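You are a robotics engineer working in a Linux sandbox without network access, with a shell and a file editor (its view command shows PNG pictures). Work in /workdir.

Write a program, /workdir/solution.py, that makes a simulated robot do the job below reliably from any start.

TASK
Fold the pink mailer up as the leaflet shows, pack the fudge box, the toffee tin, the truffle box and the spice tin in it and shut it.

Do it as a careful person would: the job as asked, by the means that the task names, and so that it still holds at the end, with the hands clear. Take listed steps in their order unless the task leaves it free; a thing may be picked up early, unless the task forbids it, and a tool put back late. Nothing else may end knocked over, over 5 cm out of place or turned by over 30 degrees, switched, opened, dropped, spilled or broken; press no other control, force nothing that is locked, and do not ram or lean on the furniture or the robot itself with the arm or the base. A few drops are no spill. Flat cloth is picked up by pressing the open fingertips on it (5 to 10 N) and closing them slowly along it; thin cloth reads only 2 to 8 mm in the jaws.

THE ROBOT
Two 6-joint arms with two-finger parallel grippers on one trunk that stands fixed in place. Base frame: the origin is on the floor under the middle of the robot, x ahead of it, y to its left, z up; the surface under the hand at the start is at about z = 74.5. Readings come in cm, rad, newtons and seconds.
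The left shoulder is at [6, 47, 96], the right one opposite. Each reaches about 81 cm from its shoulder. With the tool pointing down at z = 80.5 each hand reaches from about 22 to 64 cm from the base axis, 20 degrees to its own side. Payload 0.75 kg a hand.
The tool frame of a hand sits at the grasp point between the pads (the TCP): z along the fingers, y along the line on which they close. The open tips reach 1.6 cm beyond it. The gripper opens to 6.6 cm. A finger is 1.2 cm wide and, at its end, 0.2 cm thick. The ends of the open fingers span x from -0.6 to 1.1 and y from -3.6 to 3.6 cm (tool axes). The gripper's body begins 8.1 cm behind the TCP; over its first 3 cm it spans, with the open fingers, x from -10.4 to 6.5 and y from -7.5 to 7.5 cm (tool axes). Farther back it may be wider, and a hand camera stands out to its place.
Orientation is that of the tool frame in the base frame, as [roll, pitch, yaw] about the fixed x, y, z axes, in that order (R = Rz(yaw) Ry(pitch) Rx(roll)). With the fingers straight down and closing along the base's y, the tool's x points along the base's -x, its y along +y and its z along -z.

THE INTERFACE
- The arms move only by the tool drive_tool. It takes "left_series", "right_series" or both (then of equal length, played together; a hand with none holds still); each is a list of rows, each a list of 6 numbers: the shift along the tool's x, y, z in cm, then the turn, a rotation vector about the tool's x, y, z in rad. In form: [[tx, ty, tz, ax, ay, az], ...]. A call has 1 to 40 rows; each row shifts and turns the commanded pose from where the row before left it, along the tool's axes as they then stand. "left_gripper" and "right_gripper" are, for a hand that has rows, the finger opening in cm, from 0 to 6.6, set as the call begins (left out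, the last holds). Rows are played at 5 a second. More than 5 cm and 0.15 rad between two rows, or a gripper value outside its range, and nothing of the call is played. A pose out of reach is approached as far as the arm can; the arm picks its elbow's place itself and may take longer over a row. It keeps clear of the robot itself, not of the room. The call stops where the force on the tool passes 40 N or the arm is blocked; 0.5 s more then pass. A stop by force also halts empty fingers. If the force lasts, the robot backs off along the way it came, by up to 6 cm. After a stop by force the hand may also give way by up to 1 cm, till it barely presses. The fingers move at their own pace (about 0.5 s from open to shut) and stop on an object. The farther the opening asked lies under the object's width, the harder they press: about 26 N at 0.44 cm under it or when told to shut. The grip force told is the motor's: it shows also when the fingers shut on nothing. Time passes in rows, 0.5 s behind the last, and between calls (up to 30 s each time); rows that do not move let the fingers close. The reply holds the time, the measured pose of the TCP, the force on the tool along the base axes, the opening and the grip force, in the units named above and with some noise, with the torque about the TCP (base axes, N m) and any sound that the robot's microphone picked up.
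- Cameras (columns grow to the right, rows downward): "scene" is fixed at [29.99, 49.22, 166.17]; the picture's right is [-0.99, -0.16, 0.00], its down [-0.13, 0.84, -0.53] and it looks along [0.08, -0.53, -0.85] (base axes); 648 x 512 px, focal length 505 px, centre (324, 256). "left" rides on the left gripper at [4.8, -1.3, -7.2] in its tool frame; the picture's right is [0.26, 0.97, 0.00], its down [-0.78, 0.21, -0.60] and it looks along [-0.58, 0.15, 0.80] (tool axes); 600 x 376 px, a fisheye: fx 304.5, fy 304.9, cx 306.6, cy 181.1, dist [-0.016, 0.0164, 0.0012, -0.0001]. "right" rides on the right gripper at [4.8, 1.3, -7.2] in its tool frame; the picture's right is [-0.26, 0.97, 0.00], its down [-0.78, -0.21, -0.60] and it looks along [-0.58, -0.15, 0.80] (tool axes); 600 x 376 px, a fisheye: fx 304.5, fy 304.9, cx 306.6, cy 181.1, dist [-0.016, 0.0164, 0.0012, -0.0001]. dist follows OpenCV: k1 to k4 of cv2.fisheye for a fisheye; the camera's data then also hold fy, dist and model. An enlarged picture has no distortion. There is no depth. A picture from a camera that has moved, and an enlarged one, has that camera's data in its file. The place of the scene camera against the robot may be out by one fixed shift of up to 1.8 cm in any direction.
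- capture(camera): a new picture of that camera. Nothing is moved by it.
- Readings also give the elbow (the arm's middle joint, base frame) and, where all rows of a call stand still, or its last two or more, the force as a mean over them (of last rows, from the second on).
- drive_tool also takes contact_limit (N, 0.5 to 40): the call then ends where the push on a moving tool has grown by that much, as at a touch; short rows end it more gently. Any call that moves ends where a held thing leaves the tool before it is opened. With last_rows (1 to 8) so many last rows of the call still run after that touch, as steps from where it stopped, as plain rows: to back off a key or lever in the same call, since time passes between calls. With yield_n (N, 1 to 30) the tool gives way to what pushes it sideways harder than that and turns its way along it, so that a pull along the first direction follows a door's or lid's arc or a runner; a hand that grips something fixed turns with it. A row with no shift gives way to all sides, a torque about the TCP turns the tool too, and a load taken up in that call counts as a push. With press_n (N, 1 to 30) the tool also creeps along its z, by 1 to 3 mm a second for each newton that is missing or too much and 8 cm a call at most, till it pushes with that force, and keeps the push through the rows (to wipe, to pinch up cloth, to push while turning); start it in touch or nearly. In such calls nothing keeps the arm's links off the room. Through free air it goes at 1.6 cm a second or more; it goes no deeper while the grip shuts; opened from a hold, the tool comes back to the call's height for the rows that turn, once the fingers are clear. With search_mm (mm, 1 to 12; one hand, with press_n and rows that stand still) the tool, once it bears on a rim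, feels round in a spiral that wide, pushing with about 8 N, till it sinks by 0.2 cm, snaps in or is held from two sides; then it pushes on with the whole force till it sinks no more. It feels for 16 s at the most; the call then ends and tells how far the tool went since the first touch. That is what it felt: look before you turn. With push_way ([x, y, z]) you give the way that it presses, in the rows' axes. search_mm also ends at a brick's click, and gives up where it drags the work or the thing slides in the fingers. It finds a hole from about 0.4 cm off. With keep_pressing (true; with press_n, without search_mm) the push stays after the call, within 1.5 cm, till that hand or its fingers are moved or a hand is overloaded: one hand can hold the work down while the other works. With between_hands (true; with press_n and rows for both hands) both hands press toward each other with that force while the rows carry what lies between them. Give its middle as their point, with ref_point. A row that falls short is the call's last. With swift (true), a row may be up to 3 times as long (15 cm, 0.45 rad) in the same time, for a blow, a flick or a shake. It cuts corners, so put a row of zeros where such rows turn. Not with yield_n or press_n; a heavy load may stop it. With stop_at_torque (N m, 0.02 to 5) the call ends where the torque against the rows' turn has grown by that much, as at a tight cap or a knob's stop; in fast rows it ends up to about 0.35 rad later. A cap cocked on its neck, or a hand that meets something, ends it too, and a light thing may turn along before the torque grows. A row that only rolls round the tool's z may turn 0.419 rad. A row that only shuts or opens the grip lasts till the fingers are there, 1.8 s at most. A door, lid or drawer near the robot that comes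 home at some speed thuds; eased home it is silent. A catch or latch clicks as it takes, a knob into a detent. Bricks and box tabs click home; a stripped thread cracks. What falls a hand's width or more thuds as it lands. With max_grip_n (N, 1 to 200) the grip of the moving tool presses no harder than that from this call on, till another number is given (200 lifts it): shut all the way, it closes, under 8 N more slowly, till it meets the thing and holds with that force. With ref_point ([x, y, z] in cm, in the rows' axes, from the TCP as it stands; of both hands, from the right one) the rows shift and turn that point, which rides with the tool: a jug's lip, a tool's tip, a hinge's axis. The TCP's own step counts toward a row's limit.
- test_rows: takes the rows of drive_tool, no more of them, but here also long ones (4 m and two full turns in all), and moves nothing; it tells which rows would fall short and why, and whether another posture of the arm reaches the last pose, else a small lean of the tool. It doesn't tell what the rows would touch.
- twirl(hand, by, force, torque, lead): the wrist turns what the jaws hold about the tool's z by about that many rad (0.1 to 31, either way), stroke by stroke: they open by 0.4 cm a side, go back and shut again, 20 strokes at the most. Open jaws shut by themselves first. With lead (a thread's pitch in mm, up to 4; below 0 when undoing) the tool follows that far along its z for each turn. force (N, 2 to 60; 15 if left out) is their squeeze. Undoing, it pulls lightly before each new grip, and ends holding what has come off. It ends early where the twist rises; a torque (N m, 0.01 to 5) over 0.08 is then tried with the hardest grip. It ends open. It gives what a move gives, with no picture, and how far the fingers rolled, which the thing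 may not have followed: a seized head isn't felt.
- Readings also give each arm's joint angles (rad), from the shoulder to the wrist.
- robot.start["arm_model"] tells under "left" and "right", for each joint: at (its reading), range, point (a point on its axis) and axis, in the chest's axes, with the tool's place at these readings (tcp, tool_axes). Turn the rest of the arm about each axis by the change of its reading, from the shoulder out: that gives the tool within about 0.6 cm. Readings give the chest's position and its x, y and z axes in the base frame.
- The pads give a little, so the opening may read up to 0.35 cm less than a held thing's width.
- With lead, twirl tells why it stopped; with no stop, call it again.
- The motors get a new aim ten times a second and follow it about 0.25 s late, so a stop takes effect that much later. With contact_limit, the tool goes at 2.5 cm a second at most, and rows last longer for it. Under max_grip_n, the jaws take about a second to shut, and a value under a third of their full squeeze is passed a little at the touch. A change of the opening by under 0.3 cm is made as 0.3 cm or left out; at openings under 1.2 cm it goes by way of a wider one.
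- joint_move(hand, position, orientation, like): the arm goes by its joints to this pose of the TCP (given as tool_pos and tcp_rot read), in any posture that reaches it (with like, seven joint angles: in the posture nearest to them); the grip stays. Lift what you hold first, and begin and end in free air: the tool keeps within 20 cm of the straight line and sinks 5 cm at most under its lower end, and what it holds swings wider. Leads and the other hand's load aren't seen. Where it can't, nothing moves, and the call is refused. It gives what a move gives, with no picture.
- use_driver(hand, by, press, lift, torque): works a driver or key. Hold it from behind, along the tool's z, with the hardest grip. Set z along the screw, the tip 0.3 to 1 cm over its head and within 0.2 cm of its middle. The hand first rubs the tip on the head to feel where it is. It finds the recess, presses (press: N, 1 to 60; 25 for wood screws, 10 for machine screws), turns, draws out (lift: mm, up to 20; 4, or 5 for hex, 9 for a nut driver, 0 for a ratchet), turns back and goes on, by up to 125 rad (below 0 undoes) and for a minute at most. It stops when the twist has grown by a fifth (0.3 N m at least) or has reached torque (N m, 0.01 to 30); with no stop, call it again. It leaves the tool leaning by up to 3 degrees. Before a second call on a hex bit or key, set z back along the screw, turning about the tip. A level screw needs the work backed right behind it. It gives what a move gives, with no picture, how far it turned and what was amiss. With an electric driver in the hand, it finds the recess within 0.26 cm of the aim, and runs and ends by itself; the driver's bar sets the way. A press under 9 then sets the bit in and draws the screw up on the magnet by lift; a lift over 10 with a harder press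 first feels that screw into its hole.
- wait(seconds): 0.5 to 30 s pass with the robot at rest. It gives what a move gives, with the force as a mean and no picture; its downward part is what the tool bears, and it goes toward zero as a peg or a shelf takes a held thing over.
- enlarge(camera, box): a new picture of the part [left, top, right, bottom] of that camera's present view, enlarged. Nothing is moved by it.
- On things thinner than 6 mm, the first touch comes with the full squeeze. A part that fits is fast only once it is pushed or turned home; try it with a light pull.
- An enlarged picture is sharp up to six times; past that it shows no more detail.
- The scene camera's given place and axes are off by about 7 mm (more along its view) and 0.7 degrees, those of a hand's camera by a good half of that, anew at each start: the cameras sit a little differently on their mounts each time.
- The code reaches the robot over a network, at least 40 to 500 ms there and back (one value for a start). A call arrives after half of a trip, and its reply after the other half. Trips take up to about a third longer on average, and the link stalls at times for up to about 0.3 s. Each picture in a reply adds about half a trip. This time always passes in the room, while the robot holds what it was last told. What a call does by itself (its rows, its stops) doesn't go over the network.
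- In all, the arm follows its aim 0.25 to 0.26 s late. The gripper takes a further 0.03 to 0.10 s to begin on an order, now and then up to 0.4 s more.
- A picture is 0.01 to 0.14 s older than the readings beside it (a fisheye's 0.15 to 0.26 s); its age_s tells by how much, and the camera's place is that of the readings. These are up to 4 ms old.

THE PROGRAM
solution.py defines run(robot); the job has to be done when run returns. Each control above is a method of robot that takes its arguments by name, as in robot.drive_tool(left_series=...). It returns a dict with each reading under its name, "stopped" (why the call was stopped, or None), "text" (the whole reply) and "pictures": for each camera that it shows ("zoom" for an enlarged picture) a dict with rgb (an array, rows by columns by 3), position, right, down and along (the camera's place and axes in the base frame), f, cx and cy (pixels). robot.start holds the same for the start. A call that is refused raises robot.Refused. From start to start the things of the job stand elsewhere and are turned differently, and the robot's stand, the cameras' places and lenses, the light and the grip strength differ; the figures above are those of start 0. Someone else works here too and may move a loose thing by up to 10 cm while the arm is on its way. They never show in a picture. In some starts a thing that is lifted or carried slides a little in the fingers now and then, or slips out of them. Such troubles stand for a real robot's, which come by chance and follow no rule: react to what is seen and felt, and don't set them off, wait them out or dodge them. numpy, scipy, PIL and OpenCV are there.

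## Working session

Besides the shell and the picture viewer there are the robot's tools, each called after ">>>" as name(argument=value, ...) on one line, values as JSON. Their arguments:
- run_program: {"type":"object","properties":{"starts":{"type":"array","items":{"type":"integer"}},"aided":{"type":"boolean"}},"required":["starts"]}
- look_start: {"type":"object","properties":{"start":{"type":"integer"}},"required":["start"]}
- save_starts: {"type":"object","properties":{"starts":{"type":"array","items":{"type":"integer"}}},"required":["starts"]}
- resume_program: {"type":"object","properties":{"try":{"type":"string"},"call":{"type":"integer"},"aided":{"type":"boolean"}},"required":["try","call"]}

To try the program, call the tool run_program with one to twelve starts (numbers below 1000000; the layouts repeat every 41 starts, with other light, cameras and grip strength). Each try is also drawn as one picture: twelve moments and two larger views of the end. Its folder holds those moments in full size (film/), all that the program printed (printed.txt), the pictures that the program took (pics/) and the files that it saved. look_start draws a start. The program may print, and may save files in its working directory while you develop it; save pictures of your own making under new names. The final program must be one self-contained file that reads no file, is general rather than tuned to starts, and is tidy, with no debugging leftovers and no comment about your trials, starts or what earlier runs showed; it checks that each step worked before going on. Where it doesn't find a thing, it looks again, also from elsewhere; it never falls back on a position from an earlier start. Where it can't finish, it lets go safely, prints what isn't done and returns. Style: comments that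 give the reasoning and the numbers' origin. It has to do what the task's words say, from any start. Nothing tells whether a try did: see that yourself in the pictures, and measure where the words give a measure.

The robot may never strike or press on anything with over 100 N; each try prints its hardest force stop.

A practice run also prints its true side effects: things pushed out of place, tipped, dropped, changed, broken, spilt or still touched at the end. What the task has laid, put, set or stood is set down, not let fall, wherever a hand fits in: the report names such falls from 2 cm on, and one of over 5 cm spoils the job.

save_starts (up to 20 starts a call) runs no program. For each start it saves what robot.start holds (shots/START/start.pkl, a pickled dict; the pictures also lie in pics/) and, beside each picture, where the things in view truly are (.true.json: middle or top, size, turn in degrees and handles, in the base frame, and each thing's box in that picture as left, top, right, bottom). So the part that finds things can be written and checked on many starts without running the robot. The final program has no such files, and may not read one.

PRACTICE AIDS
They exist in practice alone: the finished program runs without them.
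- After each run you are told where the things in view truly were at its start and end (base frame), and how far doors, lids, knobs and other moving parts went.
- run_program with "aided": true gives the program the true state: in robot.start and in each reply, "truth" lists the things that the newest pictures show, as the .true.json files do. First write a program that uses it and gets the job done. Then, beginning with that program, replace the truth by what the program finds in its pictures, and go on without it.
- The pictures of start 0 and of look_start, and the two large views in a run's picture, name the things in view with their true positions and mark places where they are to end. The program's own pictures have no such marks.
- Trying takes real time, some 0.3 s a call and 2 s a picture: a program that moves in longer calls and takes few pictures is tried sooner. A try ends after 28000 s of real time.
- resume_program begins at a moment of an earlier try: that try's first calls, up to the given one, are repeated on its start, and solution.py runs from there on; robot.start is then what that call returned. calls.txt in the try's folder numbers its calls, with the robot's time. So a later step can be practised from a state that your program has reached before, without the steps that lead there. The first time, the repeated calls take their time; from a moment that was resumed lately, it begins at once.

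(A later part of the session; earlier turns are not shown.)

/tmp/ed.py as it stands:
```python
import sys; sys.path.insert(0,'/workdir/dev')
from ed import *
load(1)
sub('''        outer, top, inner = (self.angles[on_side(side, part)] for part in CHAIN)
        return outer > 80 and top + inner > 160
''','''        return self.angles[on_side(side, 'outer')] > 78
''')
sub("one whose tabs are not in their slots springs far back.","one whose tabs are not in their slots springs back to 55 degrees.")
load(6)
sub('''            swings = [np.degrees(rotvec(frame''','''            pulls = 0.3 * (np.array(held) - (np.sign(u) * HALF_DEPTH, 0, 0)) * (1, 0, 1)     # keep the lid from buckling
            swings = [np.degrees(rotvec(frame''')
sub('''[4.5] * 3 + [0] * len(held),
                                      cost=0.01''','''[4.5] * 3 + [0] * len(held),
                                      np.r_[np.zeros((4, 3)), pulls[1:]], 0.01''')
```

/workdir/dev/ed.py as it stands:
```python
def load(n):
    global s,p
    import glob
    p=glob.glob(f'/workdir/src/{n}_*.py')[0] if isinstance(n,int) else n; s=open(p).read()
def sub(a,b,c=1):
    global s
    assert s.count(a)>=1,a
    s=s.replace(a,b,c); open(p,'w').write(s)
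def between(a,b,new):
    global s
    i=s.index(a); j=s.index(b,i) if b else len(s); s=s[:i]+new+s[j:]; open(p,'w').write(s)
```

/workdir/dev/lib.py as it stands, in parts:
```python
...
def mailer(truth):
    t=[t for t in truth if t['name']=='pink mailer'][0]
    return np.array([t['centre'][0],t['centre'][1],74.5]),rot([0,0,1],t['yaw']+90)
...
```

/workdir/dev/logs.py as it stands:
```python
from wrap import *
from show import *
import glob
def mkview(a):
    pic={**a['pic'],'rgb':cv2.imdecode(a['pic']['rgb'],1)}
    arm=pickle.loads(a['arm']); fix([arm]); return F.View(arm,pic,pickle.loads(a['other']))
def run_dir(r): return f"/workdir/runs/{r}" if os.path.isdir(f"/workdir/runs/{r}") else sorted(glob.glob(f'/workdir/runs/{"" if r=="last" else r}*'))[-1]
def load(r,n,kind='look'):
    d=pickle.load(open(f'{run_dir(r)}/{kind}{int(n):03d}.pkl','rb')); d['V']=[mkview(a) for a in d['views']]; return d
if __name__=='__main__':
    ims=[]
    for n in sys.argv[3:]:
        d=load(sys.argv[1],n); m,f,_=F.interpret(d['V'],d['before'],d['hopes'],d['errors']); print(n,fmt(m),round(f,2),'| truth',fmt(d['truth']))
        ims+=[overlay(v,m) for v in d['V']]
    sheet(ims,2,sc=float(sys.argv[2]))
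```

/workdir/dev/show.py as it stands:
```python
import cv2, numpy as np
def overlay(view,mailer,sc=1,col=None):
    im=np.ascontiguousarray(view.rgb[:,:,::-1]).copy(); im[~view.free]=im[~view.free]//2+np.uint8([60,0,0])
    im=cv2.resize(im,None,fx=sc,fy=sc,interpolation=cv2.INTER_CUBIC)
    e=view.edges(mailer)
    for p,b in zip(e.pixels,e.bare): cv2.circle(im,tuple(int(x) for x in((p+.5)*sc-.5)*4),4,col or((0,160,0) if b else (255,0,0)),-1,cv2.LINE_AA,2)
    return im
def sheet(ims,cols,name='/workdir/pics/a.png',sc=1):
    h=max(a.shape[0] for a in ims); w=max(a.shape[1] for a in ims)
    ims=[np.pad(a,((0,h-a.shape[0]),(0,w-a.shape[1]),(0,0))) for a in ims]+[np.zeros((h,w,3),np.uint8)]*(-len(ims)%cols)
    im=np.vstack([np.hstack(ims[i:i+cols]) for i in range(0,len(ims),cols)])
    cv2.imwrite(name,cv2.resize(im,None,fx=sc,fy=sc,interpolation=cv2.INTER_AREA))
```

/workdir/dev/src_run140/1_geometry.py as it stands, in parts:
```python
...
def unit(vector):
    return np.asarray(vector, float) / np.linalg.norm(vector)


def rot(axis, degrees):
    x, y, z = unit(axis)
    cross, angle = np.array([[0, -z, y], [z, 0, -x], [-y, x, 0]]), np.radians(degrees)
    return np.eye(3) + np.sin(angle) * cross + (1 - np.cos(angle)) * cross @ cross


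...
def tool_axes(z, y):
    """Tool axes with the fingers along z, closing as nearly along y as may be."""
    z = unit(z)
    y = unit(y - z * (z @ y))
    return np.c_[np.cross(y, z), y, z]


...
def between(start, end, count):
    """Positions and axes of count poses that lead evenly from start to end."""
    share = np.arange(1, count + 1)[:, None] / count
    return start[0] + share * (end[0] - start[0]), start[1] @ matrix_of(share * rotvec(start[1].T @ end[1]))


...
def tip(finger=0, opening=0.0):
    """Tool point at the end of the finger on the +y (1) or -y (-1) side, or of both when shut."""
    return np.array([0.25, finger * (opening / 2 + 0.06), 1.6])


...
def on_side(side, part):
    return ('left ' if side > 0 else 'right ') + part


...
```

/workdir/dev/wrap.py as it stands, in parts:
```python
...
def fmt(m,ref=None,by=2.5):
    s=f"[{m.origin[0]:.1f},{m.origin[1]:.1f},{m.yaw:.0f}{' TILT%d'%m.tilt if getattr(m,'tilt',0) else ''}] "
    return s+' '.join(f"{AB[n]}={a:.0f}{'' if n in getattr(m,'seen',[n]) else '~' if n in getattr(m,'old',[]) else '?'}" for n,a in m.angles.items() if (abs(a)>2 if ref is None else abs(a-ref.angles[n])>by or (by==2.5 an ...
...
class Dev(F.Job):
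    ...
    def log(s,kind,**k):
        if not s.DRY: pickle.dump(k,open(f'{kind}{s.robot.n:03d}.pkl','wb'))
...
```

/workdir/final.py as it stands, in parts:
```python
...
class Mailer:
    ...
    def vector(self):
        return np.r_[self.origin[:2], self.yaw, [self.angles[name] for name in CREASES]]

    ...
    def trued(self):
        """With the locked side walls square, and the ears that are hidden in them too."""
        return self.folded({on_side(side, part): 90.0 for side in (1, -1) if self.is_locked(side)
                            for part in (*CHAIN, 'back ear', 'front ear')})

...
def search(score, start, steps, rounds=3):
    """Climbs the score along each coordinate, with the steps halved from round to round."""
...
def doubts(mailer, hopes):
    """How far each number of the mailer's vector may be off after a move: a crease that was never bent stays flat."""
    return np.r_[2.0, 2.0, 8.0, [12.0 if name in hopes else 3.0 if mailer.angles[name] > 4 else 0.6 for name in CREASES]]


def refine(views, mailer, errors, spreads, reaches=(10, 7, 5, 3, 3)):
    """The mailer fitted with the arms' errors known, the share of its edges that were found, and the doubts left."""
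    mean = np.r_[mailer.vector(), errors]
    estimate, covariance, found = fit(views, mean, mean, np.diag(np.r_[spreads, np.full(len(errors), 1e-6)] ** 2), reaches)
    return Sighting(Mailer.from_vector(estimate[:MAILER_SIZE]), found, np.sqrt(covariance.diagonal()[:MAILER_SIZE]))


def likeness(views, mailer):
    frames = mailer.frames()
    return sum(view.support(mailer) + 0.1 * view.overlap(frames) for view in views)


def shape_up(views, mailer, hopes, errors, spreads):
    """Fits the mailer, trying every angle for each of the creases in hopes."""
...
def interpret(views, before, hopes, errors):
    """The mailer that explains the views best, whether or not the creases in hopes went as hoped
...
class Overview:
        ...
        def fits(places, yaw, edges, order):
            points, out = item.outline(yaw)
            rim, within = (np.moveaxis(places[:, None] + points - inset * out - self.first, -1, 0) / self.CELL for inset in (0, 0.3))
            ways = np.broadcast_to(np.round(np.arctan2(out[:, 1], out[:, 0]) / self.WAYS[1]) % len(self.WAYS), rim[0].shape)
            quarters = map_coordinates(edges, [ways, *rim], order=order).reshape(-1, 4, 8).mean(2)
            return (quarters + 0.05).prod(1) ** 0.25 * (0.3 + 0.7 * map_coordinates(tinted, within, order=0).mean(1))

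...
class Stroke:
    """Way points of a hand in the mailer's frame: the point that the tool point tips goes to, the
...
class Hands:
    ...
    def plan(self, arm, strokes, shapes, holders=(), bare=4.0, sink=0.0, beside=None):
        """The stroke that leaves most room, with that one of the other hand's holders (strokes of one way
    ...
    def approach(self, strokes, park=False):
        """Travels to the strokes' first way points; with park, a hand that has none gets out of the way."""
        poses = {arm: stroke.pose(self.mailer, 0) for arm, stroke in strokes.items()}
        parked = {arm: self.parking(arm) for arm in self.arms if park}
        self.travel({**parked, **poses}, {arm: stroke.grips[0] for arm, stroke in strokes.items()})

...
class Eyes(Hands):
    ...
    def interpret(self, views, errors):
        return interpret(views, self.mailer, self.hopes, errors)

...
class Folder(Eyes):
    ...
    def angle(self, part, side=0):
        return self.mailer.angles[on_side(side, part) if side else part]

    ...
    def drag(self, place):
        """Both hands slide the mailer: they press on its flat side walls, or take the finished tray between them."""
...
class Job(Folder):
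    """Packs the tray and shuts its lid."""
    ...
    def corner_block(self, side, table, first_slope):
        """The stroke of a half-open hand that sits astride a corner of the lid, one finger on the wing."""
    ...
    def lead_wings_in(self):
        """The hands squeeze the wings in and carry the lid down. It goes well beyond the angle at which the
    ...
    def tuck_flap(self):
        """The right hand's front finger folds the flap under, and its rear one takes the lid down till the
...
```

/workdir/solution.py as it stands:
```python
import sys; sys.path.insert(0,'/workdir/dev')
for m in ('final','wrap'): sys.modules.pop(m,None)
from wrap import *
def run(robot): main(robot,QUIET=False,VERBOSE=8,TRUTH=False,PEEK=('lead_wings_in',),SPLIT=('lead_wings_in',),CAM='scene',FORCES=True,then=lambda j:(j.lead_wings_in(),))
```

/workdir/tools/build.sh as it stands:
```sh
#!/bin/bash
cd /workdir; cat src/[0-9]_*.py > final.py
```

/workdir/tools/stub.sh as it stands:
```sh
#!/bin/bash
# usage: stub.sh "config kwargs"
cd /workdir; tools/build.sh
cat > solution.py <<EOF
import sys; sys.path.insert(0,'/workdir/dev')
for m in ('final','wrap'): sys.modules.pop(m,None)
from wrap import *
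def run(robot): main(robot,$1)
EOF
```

```bash
cd /workdir; head -12 runs/144_start17/printed.txt | cut -c1-230; cat > dev/exp.py <<'EOF'
from wrap import *
def cut(job,ks):
    f=F.Job.follow
    def follow(strokes,*a,**k):
        for i,j in zip([0]+ks,ks):
            f(job,{arm:st[i:j+1] for arm,st in strokes.items()},*a,**k)
    job.follow=follow; job.lead_wings_in()
EOF
tools/stub.sh "QUIET=False,VERBOSE=8,TRUTH=False,PEEK=('lead_wings_in',),CAM='scene',FORCES=False,then=lambda j:__import__('exp').cut(j,[6,8,11])"
```

```text
resumed 354 0.008 shut [37.9,0.1,0] front=91 back=89 lid=4 flap=60 LO=90 LT=90 LI=90 LB=90 LF=90 LW=46 RO=90 RT=90 RI=90 RB=90 RF=90 RW=58
     358 follow l[ 5.8  9.5 13.3]g3.4 r[ 5.7 -9.4 13.1]g3.4 [37.8,0.5,0] lid=1 RT=93 RI=86 lF[ 20. -12.  -2.] lag[ 2 22  9 -3 -5  5] rF[22. 13. -2.] lag[-4 33 -1  4  3  0]
     360 follow l[ 4.7  7.9 13.6]g3.4 r[ 4.7 -7.7 13.3]g3.4 [37.3,0.7,2] LW=66 RT=93 RI=86 RW=70 lF[-11.  11.  -0.] lag[ 5 -9 19  0 -3  5] rF[-11. -10.  -3.] lag[-7  3 11  3  4 -4]
     362 follow l[ 4.1  6.8 13.6]g3.4 r[ 4.  -6.6 13.5]g3.4 [36.7,0.3,1] LW=96 RT=93 RI=86 RW=114 lF[-4.  7. -0.] lag[ 10 -11  26   6  -6  10] rF[-11. -13.  -3.] lag[-11   0  18  -5   3  -8]
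     364 follow l[ 3.6  6.6 13.3]g3.4 r[ 3.5 -6.4 13.1]g3.4 [36.5,0.2,1] LW=102 RT=93 RI=86 RW=120 lF[ 19. -10.  -1.] lag[ 8 24  6  6  0  0] rF[21. 11.  0.] lag[-10  35  -4  -3   9   1]
     366 follow l[ 2.6  6.5 13.2]g3.4 r[ 2.6 -6.4 12.9]g3.4 [36.4,0.2,1] lid=10 LW=102 RT=93 RI=86 RW=120 lF[16. -8. -1.] lag[ 7 19  8  5 -4 -1] rF[19.  9.  0.] lag[-10  33  -6  -5  10   4]
     368 follow l[ 1.6  6.5 12.9]g3.4 r[ 1.7 -6.4 12.6]g3.4 [36.3,0.1,1] lid=16 LW=99 RT=93 RI=86 RW=120 lF[15. -7. -2.] lag[  5  10  19   4 -13  -4] rF[17. 10.  1.] lag[-10  27   0  -2   1   2]
     370 follow l[ 0.8  6.5 12.4]g3.4 r[ 0.9 -6.5 12.3]g3.4 [36.0,0.1,1] lid=20 LW=98 RT=93 RI=86 RW=120 lF[14. -7. -2.] lag[ 6 19  1  2  4 -1] rF[15.  6.  1.] lag[-12  27  -8  -2  10   4]
     372 follow l[-0.1  6.5 11.9]g3.4 r[ 0.1 -6.4 11.8]g3.4 [36.0,0.1,1] lid=27 LW=97 RT=93 RI=86 RW=120 lF[11. -7. -3.] lag[ 4 16  3  3  2 -5] rF[14.  7. -0.] lag[-11  22  -7   0   7   5]
     374 follow l[-0.8  6.4 11. ]g3.4 r[-0.7 -6.4 11.2]g3.4 [36.0,0.1,1] lid=35 LW=98 RT=93 RI=86 RW=119 lF[11. -7. -3.] lag[ 2 18  2  1  1 -3] rF[14.  8.  1.] lag[-10  19  -4   5   6   0]
     376 follow l[-1.5  6.5 10.1]g3.4 r[-1.4 -6.4 10.4]g3.4 [36.0,0.1,1] lid=43 LW=94 RT=93 RI=86 RW=119 lF[10. -6. -4.] lag[ 0 15  9  1 -7 -3] rF[12.  6. -0.] lag[-7 17 -5  3  9  3]
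     378 follow l[-1.9  6.4  9.3]g3.4 r[-1.8 -6.4  9.5]g3.4 [36.0,0.1,1] lid=51 LW=96 RT=93 RI=86 RW=119 lF[11. -7. -4.] lag[  0  18   0   7   0 -16] rF[12.  7. -1.] lag[-3 17 -6 -5  5 16]
```

>>> resume_program(try="140_start17", call=354, aided=true)

```text
start 17: the program ran to its end; ended at 845 s after 8 calls; force stops 0; side effects: gift lid is still touched; gift right dust is still touched; gift left dust is still touched; picture: runs/145_start17/film.png
truly, at the start (base frame, cm): pink mailer middle [29.1, 5.5, 74.6], turned -90.0 degrees; fudge box middle [45.1, 36.4, 76.3], turned 102.0 degrees; pink mailer inside top [29.5, 5.5, 74.8], turned -90.0 degrees; toffee tin middle [36.2, 35.2, 76.3], turned 91.0 degrees; truffle box middle [38.6, -27.6, 76.3], turned 168.0 degrees; spice tin middle [36.1, -36.3, 76.3], turned 157.0 degrees; pink mailer right back ear middle [37.5, -5.9, 74.6], turned to 0.0 degrees (shut 90.0, open 0.0); pink mailer right inner wall middle [29.1, -13.1, 74.6], turned to 0.0 degrees (shut 90.0, open 0.0); pink mailer right wall top middle [29.1, -9.9, 74.6], turned to 0.0 degrees (shut 90.0, open 0.0); pink mailer right lid wing middle [46.2, -4.8, 74.6], turned to 0.0 degrees (shut 90.0, open 0.0); pink mailer right outer wall middle [29.1, -6.7, 74.6], turned to -0.0 degrees (shut 90.0, open 0.0); pink mailer left outer wall middle [29.1, 17.8, 74.6], turned to -0.0 degrees (shut 90.0, open 0.0); second sweets board middle [37.4, -32.0, 74.9], turned 164.0 degrees; pink mailer left back ear middle [37.5, 17.0, 74.6], turned to 0.0 degrees (shut 90.0, open 0.0); pink mailer left wall top middle [29.1, 21.0, 74.6], turned to 0.0 degrees (shut 90.0, open 0.0); pink mailer back wall middle [37.7, 5.6, 74.6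], turned to -0.0 degrees (shut 90.0, open 0.0)
truly, at the end (base frame, cm): pink mailer middle [35.8, 0.2, 74.6], turned -89.0 degrees; fudge box middle [35.3, 5.6, 75.8], turned -177.0 degrees; pink mailer inside top [36.2, 0.2, 74.8], turned -89.0 degrees; toffee tin middle [38.6, 0.0, 75.8], turned -148.0 degrees; truffle box middle [35.8, -5.5, 75.8], turned 0.0 degrees; spice tin middle [33.9, -0.1, 75.8], turned -98.0 degrees; pink mailer right lid wing middle [35.9, -7.1, 82.4], turned to 115.7 degrees (shut 90.0, open 0.0); pink mailer left lid wing middle [35.4, 8.1, 82.3], turned to 97.5 degrees (shut 90.0, open 0.0); pink mailer left wall top middle [35.6, 9.2, 80.4], turned to 91.0 degrees (shut 90.0, open 0.0); pink mailer right wall top middle [36.0, -8.9, 80.4], turned to 92.9 degrees (shut 90.0, open 0.0); pink mailer lid middle [37.0, 0.2, 83.9], turned to 50.4 degrees (shut 90.0, open 0.0); pink mailer left inner wall middle [35.6, 8.8, 77.6], turned to 88.3 degrees (shut 90.0, open 0.0); pink mailer left outer wall middle [35.6, 9.5, 77.6], turned to 89.5 degrees (shut 90.0, open 0.0); pink mailer right inner wall middle [36.0, -8.5, 77.6], turned to 86.4 degrees (shut 90.0, open 0.0); pink mailer right outer wall middle [36.0, -9.2, 77.6], turned to 89.5 degrees (shut 90.0, open 0.0); pink mailer right front ear middle [32.8, -8.9, 77.4], turned to 89.5 degrees (shut 90.0, open 0.0)
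truly, parts that move: pink mailer right back ear turns from 90 (shut) to 0 (open) degrees: 0 at the start, 0 to 89.5 on the way, 89.5 at the end; pink mailer right inner wall turns from 90 (shut) to 0 (open) degrees: 0 at the start, 0 to 86.4 on the way, 86.4 at the end; pink mailer right wall top turns from 90 (shut) to 0 (open) degrees: 0 at the start, 0 to 92.9 on the way, 92.9 at the end; pink mailer right lid wing turns from 90 (shut) to 0 (open) degrees: 0 at the start, 0 to 115.7 on the way, 115.7 at the end; pink mailer right outer wall turns from 90 (shut) to 0 (open) degrees: -0 at the start, -0 to 89.5 on the way, 89.5 at the end; pink mailer left outer wall turns from 90 (shut) to 0 (open) degrees: -0 at the start, -0 to 89.5 on the way, 89.5 at the end; pink mailer left back ear turns from 90 (shut) to 0 (open) degrees: 0 at the start, 0 to 0 on the way, 0 at the end; pink mailer left wall top turns from 90 (shut) to 0 (open) degrees: 0 at the start, 0 to 91 on the way, 91 at the end
resumed 354 0.007 shut [37.9,0.1,0] front=91 back=89 lid=4 flap=60 LO=90 LT=90 LI=90 LB=90 LF=90 LW=46 RO=90 RT=90 RI=90 RB=90 RF=90 RW=58
     358 follow l[ 1.7  6.6 12.9]g3.4 r[ 1.7 -6.6 12.6]g3.4 [36.0,0.2,2] lid=14 LW=101 RT=93 RI=86 RW=115
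     360 follow l[-0.1  6.4 11.8]g3.4 r[ 0.1 -6.5 11.8]g3.4 [35.8,0.2,1] lid=26 LW=101 RT=93 RI=86 RW=115
     362 follow l[-2.   6.4  9.3]g3.4 r[-1.9 -6.5  9.5]g3.4 [35.8,0.2,1] lid=50 LW=98 RT=93 RI=86 RW=116
```

```bash
cd /workdir; sed -n 374,384p runs/143_start17/calls.txt; tools/stub.sh "QUIET=False,VERBOSE=8,TRUTH=False,PEEK=('lead_wings_in',),CAM='scene',FORCES=False,then=lambda j:__import__('exp').cut(j,[2,6,8,11])"
```

```text
374 900.3 s drive_tool
375 904.3 s drive_tool
376 904.4 s capture
377 904.6 s capture
378 909.0 s drive_tool
379 917.7 s drive_tool
380 920.3 s drive_tool
381 924.4 s drive_tool
382 924.4 s capture
383 924.6 s capture
384 931.2 s drive_tool
```

>>> resume_program(try="143_start17", call=377, aided=true)

```text
start 17: the program ran to its end; ended at 917 s after 9 calls; force stops 0; side effects: gift lid is still touched; picture: runs/146_start17/film.png
truly, at the start (base frame, cm): pink mailer middle [29.1, 5.5, 74.6], turned -90.0 degrees; fudge box middle [45.1, 36.4, 76.3], turned 102.0 degrees; pink mailer inside top [29.5, 5.5, 74.8], turned -90.0 degrees; toffee tin middle [36.2, 35.2, 76.3], turned 91.0 degrees; truffle box middle [38.6, -27.6, 76.3], turned 168.0 degrees; spice tin middle [36.1, -36.3, 76.3], turned 157.0 degrees; pink mailer right back ear middle [37.5, -5.9, 74.6], turned to 0.0 degrees (shut 90.0, open 0.0); pink mailer right inner wall middle [29.1, -13.1, 74.6], turned to 0.0 degrees (shut 90.0, open 0.0); pink mailer right wall top middle [29.1, -9.9, 74.6], turned to 0.0 degrees (shut 90.0, open 0.0); pink mailer right lid wing middle [46.2, -4.8, 74.6], turned to 0.0 degrees (shut 90.0, open 0.0); pink mailer right outer wall middle [29.1, -6.7, 74.6], turned to -0.0 degrees (shut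 90.0, open 0.0); pink mailer left outer wall middle [29.1, 17.8, 74.6], turned to -0.0 degrees (shut 90.0, open 0.0); second sweets board middle [37.4, -32.0, 74.9], turned 164.0 degrees; pink mailer left back ear middle [37.5, 17.0, 74.6], turned to 0.0 degrees (shut 90.0, open 0.0); pink mailer left wall top middle [29.1, 21.0, 74.6], turned to 0.0 degrees (shut 90.0, open 0.0); pink mailer back wall middle [37.7, 5.6, 74.6], turned to -0.0 degrees (shut 90.0, open 0.0)
truly, at the end (base frame, cm): pink mailer middle [29.1, 2.0, 74.6], turned -85.0 degrees; fudge box middle [29.4, 7.7, 75.8], turned -177.0 degrees; pink mailer inside top [29.5, 2.0, 74.8], turned -85.0 degrees; toffee tin middle [32.3, 2.0, 75.8], turned -141.0 degrees; truffle box middle [30.5, -4.2, 75.8], turned 7.0 degrees; spice tin middle [27.8, 1.5, 75.8], turned -95.0 degrees; pink mailer right lid wing middle [32.8, -7.0, 85.7], turned to 58.3 degrees (shut 90.0, open 0.0); pink mailer left lid wing middle [31.1, 11.5, 85.7], turned to 59.4 degrees (shut 90.0, open 0.0); pink mailer lid middle [33.7, 2.4, 85.9], turned to 7.1 degrees (shut 90.0, open 0.0); pink mailer right wall top middle [29.9, -7.0, 80.4], turned to 92.8 degrees (shut 90.0, open 0.0); pink mailer right back ear middle [33.0, -6.7, 77.4], turned to 89.5 degrees (shut 90.0, open 0.0); pink mailer right outer wall middle [29.9, -7.3, 77.6], turned to 89.5 degrees (shut 90.0, open 0.0); pink mailer right inner wall middle [29.9, -6.6, 77.6], turned to 86.5 degrees (shut 90.0, open 0.0); pink mailer left wall top middle [28.2, 11.0, 80.4], turned to 90.9 degrees (shut 90.0, open 0.0); pink mailer left back ear middle [31.3, 11.3, 77.4], turned to 89.5 degrees (shut 90.0, open 0.0); pink mailer back wall middle [34.6, 2.5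, 77.6], turned to 91.3 degrees (shut 90.0, open 0.0)
truly, parts that move: pink mailer right back ear turns from 90 (shut) to 0 (open) degrees: 0 at the start, 0 to 89.5 on the way, 89.5 at the end; pink mailer right inner wall turns from 90 (shut) to 0 (open) degrees: 0 at the start, 0 to 86.5 on the way, 86.5 at the end; pink mailer right wall top turns from 90 (shut) to 0 (open) degrees: 0 at the start, 0 to 92.8 on the way, 92.8 at the end; pink mailer right lid wing turns from 90 (shut) to 0 (open) degrees: 0 at the start, 0 to 66.4 on the way, 58.3 at the end; pink mailer right outer wall turns from 90 (shut) to 0 (open) degrees: -0 at the start, -0 to 90.5 on the way, 89.5 at the end; pink mailer left outer wall turns from 90 (shut) to 0 (open) degrees: -0 at the start, -0 to 90.5 on the way, 89.5 at the end; pink mailer left back ear turns from 90 (shut) to 0 (open) degrees: 0 at the start, 0 to 89.5 on the way, 89.5 at the end; pink mailer left wall top turns from 90 (shut) to 0 (open) degrees: 0 at the start, 0 to 91 on the way, 90.9 at the end
resumed 377 0.009 shut [37.0,0.1,-0] front=91 back=89 lid=3 flap=59 LO=90 LT=90 LI=90 LB=90 LF=90 LW=60 RO=90 RT=90 RI=90 RB=90 RF=90 RW=57
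     380 follow l[ 5.   7.6 13.8]g3.4 r[ 4.8 -7.5 13.6]g3.4 [36.2,0.7,0] RT=93 RI=86 RW=66
     382 follow l[ 1.7  6.4 13.3]g3.4 r[ 1.5 -6.2 12.6]g3.4 [33.0,2.1,3] back=91 lid=9 RT=93 RI=86
     384 follow l[ 0.1  6.4 12.2]g3.4 r[-0.2 -6.4 11.6]g3.4 [31.5,2.2,6] back=91 lid=9 RT=93 RI=86
     386 follow l[-1.7  6.5  9.7]g3.4 r[-1.8 -6.5  9.2]g3.4 [29.1,2.0,5] back=91 lid=7 RT=93 RI=86
```

```bash
cd /workdir; grep -n -i "wing" src/1_geometry.py | cut -c1-220; cat > /tmp/w/e.py <<'EOF'
from ed import *
load(7)
between("    def corner_block(", "    def tuck_flap(", '''    def corner_block(self, side, table, first_slope):
        """The stroke of a half-open hand that sits astride a corner of the lid, one finger on the wing."""
        wing, rows = on_side(side, 'wing'), []
        for lid, fold, depth, out, up, squeeze, push in table:
            normal, along = rot(Y, -lid) @ X, rot(Y, -lid) @ Z
            across, grip = unit(depth * normal - 2.7 * side * Y), np.hypot(depth, 2.7)
            slope = np.interp(lid, (-10, 80), (first_slope, 78))
            axes = tool_axes(rot(across, -side * slope) @ -along, -side * across)
            point = self.point(wing, {'lid': lid, wing: fold}, (19.5, (8.25 + depth) * side, 0)) + out * side * Y + up * normal
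            rows.append((point, axes, tip(side, grip), grip, -squeeze * side * Y - push * normal))
        return Stroke(*zip(*rows), cost=0.01 * abs(first_slope - 25))

    def lead_wings_in(self):
        """The hands squeeze the wings in and carry the lid down. It goes well beyond the angle at which the
        wings are inside, so as not to spring back out, and is eased up again. The squeeze comes far from
        the creases: near them it takes so much force that the tray slides out from between the hands."""
        lid, wing = self.angle('lid'), min(self.angle('wing', 1), self.angle('wing', -1))
        # Lid, wing, distance from the wing's crease, distance out and up from there, push inward and downward.
        table = [(lid, wing, 3.3, 2, 3, 0, 0), (lid, wing, 3.3, 1, 0.6, 0, 0), (lid, (wing + 90) / 2, 3.3, 0, 0.3, 1, 0), (lid, 97, 3.3, 0, 0, 5, 0)]
        table += [(swing, 97, 3.3, 0, 0, 5, 1.5) for swing in np.linspace(lid + 2, max(lid + 4, 50), 7)]
        table += [(swing, 90, 2.1, out, 0, 0, push) for swing, out, push in
                  ((60, 0, 2), (64, 1.6, 2), (72, 1.6, 3), (81, 1.6, 4), (70, 1.6, 1), (58, 1.6, 0), (46, 1.6, 0))]
        table += [(46, 90, 2.1, 2.5, 3, 0, 0)]
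        self.hopes = {'lid': 48, 'left wing': 88, 'right wing': 88}
        shapes = [{'lid': row[0], 'left wing': row[1], 'right wing': row[1]} for row in table]
        strokes = {arm: self.plan(arm, [self.corner_block(arm.side, table, slope) for slope in (4, 11, 18, 25)], shapes, bare=9).stroke
                   for arm in self.arms}
        self.approach(strokes)
        self.follow(strokes, 0.6)

''')
EOF
tools/py /tmp/w/e.py; tools/stub.sh "QUIET=False,VERBOSE=0.5,TRUTH=False,PEEK=('lead_wings_in',),CAM='scene',FORCES=False,then=lambda j:(__import__('exp').cut(j,[2,6,10,14,18]),print(j.costs))"
```

```text
228:        'wing': ('lid', 8.15, [(11.75, 8.15), (21.75, 8.15), (20.08, 13.05), (16.4, 13.05), (15.0, 12.25),
371:            if name.endswith('wing'):       # its rear corner is cut away
```

>>> resume_program(try="143_start17", call=377, aided=true)

```text
start 17: the program ran to its end; ended at 923 s after 11 calls; force stops 0; side effects: none; picture: runs/147_start17/film.png
truly, at the start (base frame, cm): pink mailer middle [29.1, 5.5, 74.6], turned -90.0 degrees; fudge box middle [45.1, 36.4, 76.3], turned 102.0 degrees; pink mailer inside top [29.5, 5.5, 74.8], turned -90.0 degrees; toffee tin middle [36.2, 35.2, 76.3], turned 91.0 degrees; truffle box middle [38.6, -27.6, 76.3], turned 168.0 degrees; spice tin middle [36.1, -36.3, 76.3], turned 157.0 degrees; pink mailer right back ear middle [37.5, -5.9, 74.6], turned to 0.0 degrees (shut 90.0, open 0.0); pink mailer right inner wall middle [29.1, -13.1, 74.6], turned to 0.0 degrees (shut 90.0, open 0.0); pink mailer right wall top middle [29.1, -9.9, 74.6], turned to 0.0 degrees (shut 90.0, open 0.0); pink mailer right lid wing middle [46.2, -4.8, 74.6], turned to 0.0 degrees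 (shut 90.0, open 0.0); pink mailer right outer wall middle [29.1, -6.7, 74.6], turned to -0.0 degrees (shut 90.0, open 0.0); pink mailer left outer wall middle [29.1, 17.8, 74.6], turned to -0.0 degrees (shut 90.0, open 0.0); second sweets board middle [37.4, -32.0, 74.9], turned 164.0 degrees; pink mailer left back ear middle [37.5, 17.0, 74.6], turned to 0.0 degrees (shut 90.0, open 0.0); pink mailer left wall top middle [29.1, 21.0, 74.6], turned to 0.0 degrees (shut 90.0, open 0.0); pink mailer back wall middle [37.7, 5.6, 74.6], turned to -0.0 degrees (shut 90.0, open 0.0)
truly, at the end (base frame, cm): pink mailer middle [35.3, 0.1, 74.6], turned -94.0 degrees; fudge box middle [35.9, 5.7, 75.8], turned 177.0 degrees; pink mailer inside top [35.7, 0.1, 74.8], turned -94.0 degrees; toffee tin middle [38.5, -0.1, 75.8], turned -151.0 degrees; truffle box middle [35.4, -6.0, 75.8], turned -3.0 degrees; spice tin middle [33.9, -0.1, 75.8], turned -103.0 degrees; pink mailer right lid wing middle [34.6, -8.1, 82.2], turned to 87.9 degrees (shut 90.0, open 0.0); pink mailer left lid wing middle [35.7, 8.4, 82.2], turned to 87.9 degrees (shut 90.0, open 0.0); pink mailer left wall top middle [35.9, 9.1, 80.4], turned to 90.9 degrees (shut 90.0, open 0.0); pink mailer right wall top middle [34.8, -8.9, 80.4], turned to 92.8 degrees (shut 90.0, open 0.0); pink mailer lid middle [36.5, 0.1, 83.8], turned to 50.7 degrees (shut 90.0, open 0.0); pink mailer left outer wall middle [35.9, 9.5, 77.6], turned to 89.5 degrees (shut 90.0, open 0.0); pink mailer right outer wall middle [34.7, -9.2, 77.6], turned to 89.5 degrees (shut 90.0, open 0.0); pink mailer left inner wall middle [35.9, 8.8, 77.6], turned to 88.3 degrees (shut 90.0, open 0.0); pink mailer right inner wall middle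 [34.8, -8.5, 77.6], turned to 86.5 degrees (shut 90.0, open 0.0); pink mailer tuck flap middle [29.8, 0.5, 86.3], turned to 58.1 degrees (shut 90.0, open 0.0)
truly, parts that move: pink mailer right back ear turns from 90 (shut) to 0 (open) degrees: 0 at the start, 0 to 89.5 on the way, 89.5 at the end; pink mailer right inner wall turns from 90 (shut) to 0 (open) degrees: 0 at the start, 0 to 86.5 on the way, 86.5 at the end; pink mailer right wall top turns from 90 (shut) to 0 (open) degrees: 0 at the start, 0 to 92.8 on the way, 92.8 at the end; pink mailer right lid wing turns from 90 (shut) to 0 (open) degrees: 0 at the start, 0 to 112.2 on the way, 87.9 at the end; pink mailer right outer wall turns from 90 (shut) to 0 (open) degrees: -0 at the start, -0 to 89.5 on the way, 89.5 at the end; pink mailer left outer wall turns from 90 (shut) to 0 (open) degrees: -0 at the start, -0 to 89.5 on the way, 89.5 at the end; pink mailer left back ear turns from 90 (shut) to 0 (open) degrees: 0 at the start, 0 to 0 on the way, 0 at the end; pink mailer left wall top turns from 90 (shut) to 0 (open) degrees: 0 at the start, 0 to 91 on the way, 90.9 at the end
resumed 377 0.01 shut [37.0,0.1,-0] front=91 back=89 lid=3 flap=59 LO=90 LT=90 LI=90 LB=90 LF=90 LW=60 RO=90 RT=90 RI=90 RB=90 RF=90 RW=57
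     380 follow l[ 4.1  8.  13.9]g4.3 r[ 4.4 -7.8 13.9]g4.3 [36.8,0.5,0] LW=75 RT=93 RI=86 RW=83
     382 follow l[ 1.2  5.9 13.3]g4.3 r[ 1.3 -6.  12.8]g4.3 [35.8,0.6,-2] lid=15 LW=114 RT=93 RI=86 RW=112
     384 follow l[-1.7  5.9 10.4]g4.3 r[-1.6 -6.  10.2]g4.3 [35.6,0.5,-3] lid=42 LW=112 RT=93 RI=86 RW=109
     386 follow l[-2.6  8.5  6. ]g3.4 r[-2.6 -8.6  5.9]g3.3 [35.3,0.1,-4] front=90 lid=81 LW=89 RT=93 RI=86 RW=89
     388 follow l[ 1.4  9.4 13.1]g3.4 r[ 1.4 -9.3 13. ]g3.3 [35.3,0.1,-4] lid=51 LW=88 RT=93 RI=86 RW=88
['l0.1', 'r0.1', 'l0.1', 'r0.1']
```

```bash
cd /workdir; sed -i 's/(lid, 97, 3.3/(lid, 95, 3.3/; s/(swing, 97, 3.3/(swing, 95, 3.3/' src/7_close.py; sed -n '/^def doubts/,$p' src/2_vision.py
```

```text
def doubts(mailer, hopes):
    """How far each number of the mailer's vector may be off after a move: a crease that was never bent stays flat."""
    return np.r_[2.0, 2.0, 8.0, [12.0 if name in hopes else 3.0 if mailer.angles[name] > 4 else 0.6 for name in CREASES]]


def refine(views, mailer, errors, spreads, reaches=(10, 7, 5, 3, 3)):
    """The mailer fitted with the arms' errors known, the share of its edges that were found, and the doubts left."""
    mean = np.r_[mailer.vector(), errors]
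    estimate, covariance, found = fit(views, mean, mean, np.diag(np.r_[spreads, np.full(len(errors), 1e-6)] ** 2), reaches)
    return Sighting(Mailer.from_vector(estimate[:MAILER_SIZE]), found, np.sqrt(covariance.diagonal()[:MAILER_SIZE]))


def likeness(views, mailer):
    frames = mailer.frames()
    return sum(view.support(mailer) + 0.1 * view.overlap(frames) for view in views)


def shape_up(views, mailer, hopes, errors, spreads):
    """Fits the mailer, trying every angle for each of the creases in hopes."""
    mailer = refine(views, mailer, errors, spreads).mailer
    for name in hopes:
        trials = [mailer.folded({name: angle}) for angle in (mailer.angles[name], *range(-6, 125, 3))]
        if name == 'lid':       # a flap that is tucked in turns with it, its rim sliding down the front wall
            trials += [mailer.folded({'lid': angle, 'flap': 158 - 0.76 * angle}) for angle in range(62, 93, 3)]
        mailer = max(trials, key=lambda trial: likeness(views, trial) - 0.05 * abs(trial.angles[name] - mailer.angles[name]))
    return refine(views, mailer, errors, spreads, (5, 3, 3))


def interpret(views, before, hopes, errors):
    """The mailer that explains the views best, whether or not the creases in hopes went as hoped
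    and whether it has stayed, slid a little or been moved far."""
    spreads, shapes = doubts(before, hopes), (before.folded(hopes), before)[:1 + bool(hopes)]
    results = [shape_up(views, shape, hopes, errors, spreads) for shape in shapes]
    for span in ((0, 0), (12, 180)):
        for shape, stayed in zip(shapes, results):
            moved = locate(views, shape, *span)
            if (np.abs(moved.vector() - stayed.mailer.vector())[:3] > (0.5, 0.5, 2)).any():
                results.append(shape_up(views, moved, hopes, errors, spreads))
        best = max(results, key=lambda result: likeness(views, result.mailer))
        if best.found > 0.45:
            break
    return best
```

```bash
cd /workdir; tools/build.sh; cat runs/140_start*/log.txt | grep -o "| 0\.[0-9]*" | sort | uniq -c | awk '{printf "%s:%s ",$3,$1}'; echo; grep -h "| 0\.[1-4]" runs/140_start*/log.txt | cut -c1-170 | head -30; cat > /tmp/w/t.py <<'EOF'
import sys; sys.path.insert(0,'/workdir/dev')
from logs import *
for r,ns in (('140_start17',(361,364,367,381)),('143_start17',(383,386,396,403))):
  for n in ns:
    d=load(r,n); t0=time.process_time(); S=F.interpret(d['V'],d['before'],d['hopes'],d['errors']); t1=time.process_time()
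    print(n,fmt(S.mailer,d['truth'],6),round(S.found,2),round(F.likeness(d['V'],S.mailer),1),round(t1-t0,1),'truth',round(F.likeness(d['V'],F.refine(d['V'],d['truth'],d['errors'],F.doubts(d['truth'],{})).mailer),1))
    m=S.mailer; bent=[n for n in F.CREASES if n in('lid','flap','left wing','right wing')]
    for k in range(2):
        S=F.shape_up(d['V'],m,bent,d['errors'],F.doubts(m,bent)); m=S.mailer
        print('     ',fmt(m,d['truth'],6),round(S.found,2),round(F.likeness(d['V'],m),1),round(time.process_time()-t1,1))
EOF
tools/py /tmp/w/t.py
```

```text
0.28:1 0.31:1 0.35:1 0.43:1 0.47:1 0.50:1 0.51:4 0.52:2 0.53:1 0.54:1 0.55:3 0.56:6 0.57:2 0.58:6 0.59:10 0.60:8 0.61:12 0.62:10 0.63:19 0.64:18 0.65:23 0.66:19 0.67:23 0.68:25 0.69:19 0.70:10 0.71:20 0.72:6 0.73:15 0.74:10 0.75:15 0.76:13 0.77:10 0.78:10 0.79:5 0.80:7 0.81:5 0.82:1 0.83:3 0.84:4 0.85:3 
fold_ear 0 r0.4:  150 t345 [36.5,-0.7,-1] RF=85 | 0.47  
lead_wings_in 2 l0.1 r0.1:  361 t853 [23.9,-1.2,5] lid=11 LW=59 | 0.31 [ 0.6 -2.8 -2.4] VIS back=85/91 lid=21/11 LW=22/59 RW=88/58
 364 t861 [23.9,-1.2,5] LW=59 | 0.28 [-1.2 -1.1  6. ] VIS RF=95/90
 367 t871 [23.9,-1.2,5] LW=59 | 0.35 ±RW12 [   3.3   -0.1 -179.2] VIS lid=43/2 flap=66/58 LW=88/59 RW=89/58
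 381 t913 [23.2,-2.2,0] lid=49 flap=39 LW=88 RW=88 | 0.43  VIS flap=50/39 LB=84/90
361 [24.5,-4.0,3] back=85 lid=21 LW=22 RW=88 0.31 307.6 5.7 truth 386.0
      [24.5,-2.9,4] lid=22 LW=35 RW=71 0.4 349.6 0.7
      [24.1,-1.8,5]  0.55 395.1 1.4
364 [22.7,-2.3,11]  0.28 560.8 11.5 truth 732.0
      [23.5,-2.0,7] LI=94 LW=70 0.38 675.4 1.7
      [24.3,-1.8,4] front=83 LI=95 RI=94 0.55 771.4 3.3
367 [27.2,-1.3,-174] lid=43 flap=66 LW=88 RW=89 0.35 576.3 11.8 truth 947.5
      [27.2,-1.3,-175] lid=39 flap=68 LW=87 RW=89 0.34 637.6 1.9
      [27.2,-1.3,-175] lid=38 flap=69 LW=87 RW=78 0.35 640.4 3.7
381 [23.1,-2.5,-1] flap=50 LI=94 0.43 229.1 5.6 truth 261.2
      [23.1,-2.5,-1] LI=94 LB=82 0.49 255.2 1.0
      [23.1,-2.5,-1] LO=99 LI=95 LB=82 LF=96 0.48 262.0 1.8
383 [27.4,-1.7,0] flap=52 LW=66 0.29 380.2 5.6 truth 489.4
      [27.8,-1.5,4] RT=86 0.58 488.8 0.8
      [27.8,-1.5,4] RT=84 0.58 488.6 1.6
386 [27.8,-1.5,4] lid=19 0.47 1033.6 5.8 truth 983.9
      [27.8,-1.5,4] lid=19 RT=86 0.48 1051.2 1.7
      [27.8,-1.5,4] lid=19 RT=84 0.49 1048.5 3.2
396 [27.7,-1.3,3] lid=18 flap=70 0.44 516.1 1.2 truth 617.2
      [27.7,-1.4,3]  0.62 648.3 1.1
      [27.7,-1.4,3]  0.62 644.5 2.2
403 [36.7,0.4,-2] lid=22 flap=71 LW=40 RW=56 0.48 530.1 0.3 truth 654.2
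      [36.8,0.4,-2] lid=21 flap=67 LW=36 RW=49 0.5 534.1 1.1
      [36.7,0.4,-2] lid=13 flap=42 LW=44 RW=55 0.51 576.3 2.1
```

```bash
cd /workdir; cat > /tmp/w/e.py <<'EOF'
from ed import *
load(2)
sub("""        best = max(results, key=lambda result: likeness(views, result.mailer))
        if best.found > 0.45:
            break
    return best
""", """        best = max(results, key=lambda result: likeness(views, result.mailer))
        loose = list(dict.fromkeys([*hopes, 'lid', 'flap', 'left wing', 'right wing']))
        for _ in range(3):      # a right fit finds 0.55 of the edges and more; the lid's parts can hide each other's error
            if best.found < 0.52:
                results.append(shape_up(views, best.mailer, loose, errors, doubts(best.mailer, loose)))
                best = max(results, key=lambda result: likeness(views, result.mailer))
        if best.found > 0.45:
            break
    return best
""")
EOF
tools/py /tmp/w/e.py; tools/build.sh; cat > /tmp/w/t.py <<'EOF'
import sys; sys.path.insert(0,'/workdir/dev')
from logs import *
L=[('140_start17',n) for n in (361,364,367,381)]+[('143_start17',n) for n in (383,396,403,409)]
for f in sorted(glob.glob('/workdir/runs/1[34][0-9]_start*/log.txt')):
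    if '140_start17' in f: continue
    for l in open(f):
        m=re.search(r' (\d+) t\d+ .*\| 0\.([1-4]\d|5[01])',l)
        if m: L.append((f.split('/')[3],int(m.group(1))))
for r,n in L[:8]+L[8:][-16:]:
    try: d=load(r,n)
    except Exception as e: continue
    t0=time.process_time(); S=F.interpret(d['V'],d['before'],d['hopes'],d['errors']); t1=time.process_time()
    print(r,n,fmt(S.mailer.trued(),d['truth'],7),(S.mailer.vector()-d['truth'].vector())[:3],round(S.found,2),round(t1-t0,1))
EOF
tools/py /tmp/w/t.py
```

```text
140_start17 361 [24.1,-1.8,5]  [ 0.2 -0.6 -0.5] 0.55 4.2
140_start17 364 [24.3,-1.8,4]  [ 0.4 -0.6 -0.8] 0.55 9.1
140_start17 367 [25.9,-1.4,-175] lid=41 LW=89 RW=89 [   2.    -0.2 -180. ] 0.37 23.1
140_start17 381 [23.1,-2.4,-1]  [-0.1 -0.2 -0.8] 0.48 5.3
143_start17 383 [27.8,-1.5,4]  [ 0.2 -0.5 -0.5] 0.58 4.2
143_start17 396 [27.7,-1.4,3]  [ 0.1 -0.4 -0.7] 0.62 1.3
143_start17 403 [36.7,0.3,-2]  [ 0.1 -0.4  0. ] 0.64 3.2
143_start17 409 [34.4,0.5,-4]  [ 0.1 -0.5  0.5] 0.6 3.8
140_start0 150 [36.6,-0.5,-0]  [0.1 0.2 0.9] 0.47 4.7
140_start0 391 [35.3,0.5,365] flap=107 LW=70 [0.1 0.  1.1] 0.51 4.8
140_start2 405 [33.7,0.5,370] LW=99 RW=106 [-0.4  0.3  0.6] 0.51 4.9
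140_start9 402 [35.8,0.2,367] RW=69 [-0.2 -0.6 -1.4] 0.55 3.4
```

```bash
cd /workdir; tools/build.sh; (time tools/py tools/dry.py 4) 2>&1 | tail -12 | cut -c1-200; tools/py -m pyflakes final.py 2>&1 | head; head -30 final.py
```

```text
== 4
pry 0 l4.3 l0.2 r1.9 r0.2: tilt 1 l4.3 l0.2 r1.9: drag 0: pry 0 l1.1 l0.2 r1.2 r0.3: tilt 1 l1.1 r1.2 r0.3: fold_ear 0 l0.5: fold_ear 0 l0.5: fold_ear 0 r0.6: fold_ear 0 r0.5: lift_side 0 l1.6: lift_s
 cpu 46

real	0m46.053s
user	0m45.427s
sys	0m0.790s
python3.13: No module named pyflakes
"""Folds the pink mailer, packs the two boxes and the two tins in it and shuts it.

The mailer is kept as a model of hinged panels that is fitted to the hand cameras' pictures after
every move. Each move is laid out in the mailer's own frame, checked in the pictures and done again
if it has not taken. Lengths are in cm, forces in N, joints in rad and all other angles in degrees.
"""
import itertools
import re
from collections import namedtuple

import cv2
import numpy as np
from scipy.ndimage import map_coordinates
from scipy.spatial import cKDTree
from scipy.spatial.transform import Rotation

X, Y, Z = np.eye(3)
TABLE = 74.5
SLAB_FACE, SLAB_BOTTOM, SLAB_TOP = 17.35, 76.0, 81.3    # the plate that the arms stand on
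DOWN = np.diag([-1.0, 1.0, -1.0])                       # fingers down, closing along y
OPEN = 6.6


class Setback(Exception):
    """A move could not be carried through; the hands withdraw and it may be done again."""


class GiveUp(Exception):
    """The job cannot be finished."""
```

```bash
cd /workdir; cp final.py solution.py; rm -rf dev/src_run148; cp -r src dev/src_run148; cp final.py dev/final_run148.py
```

```text
(no output)
```

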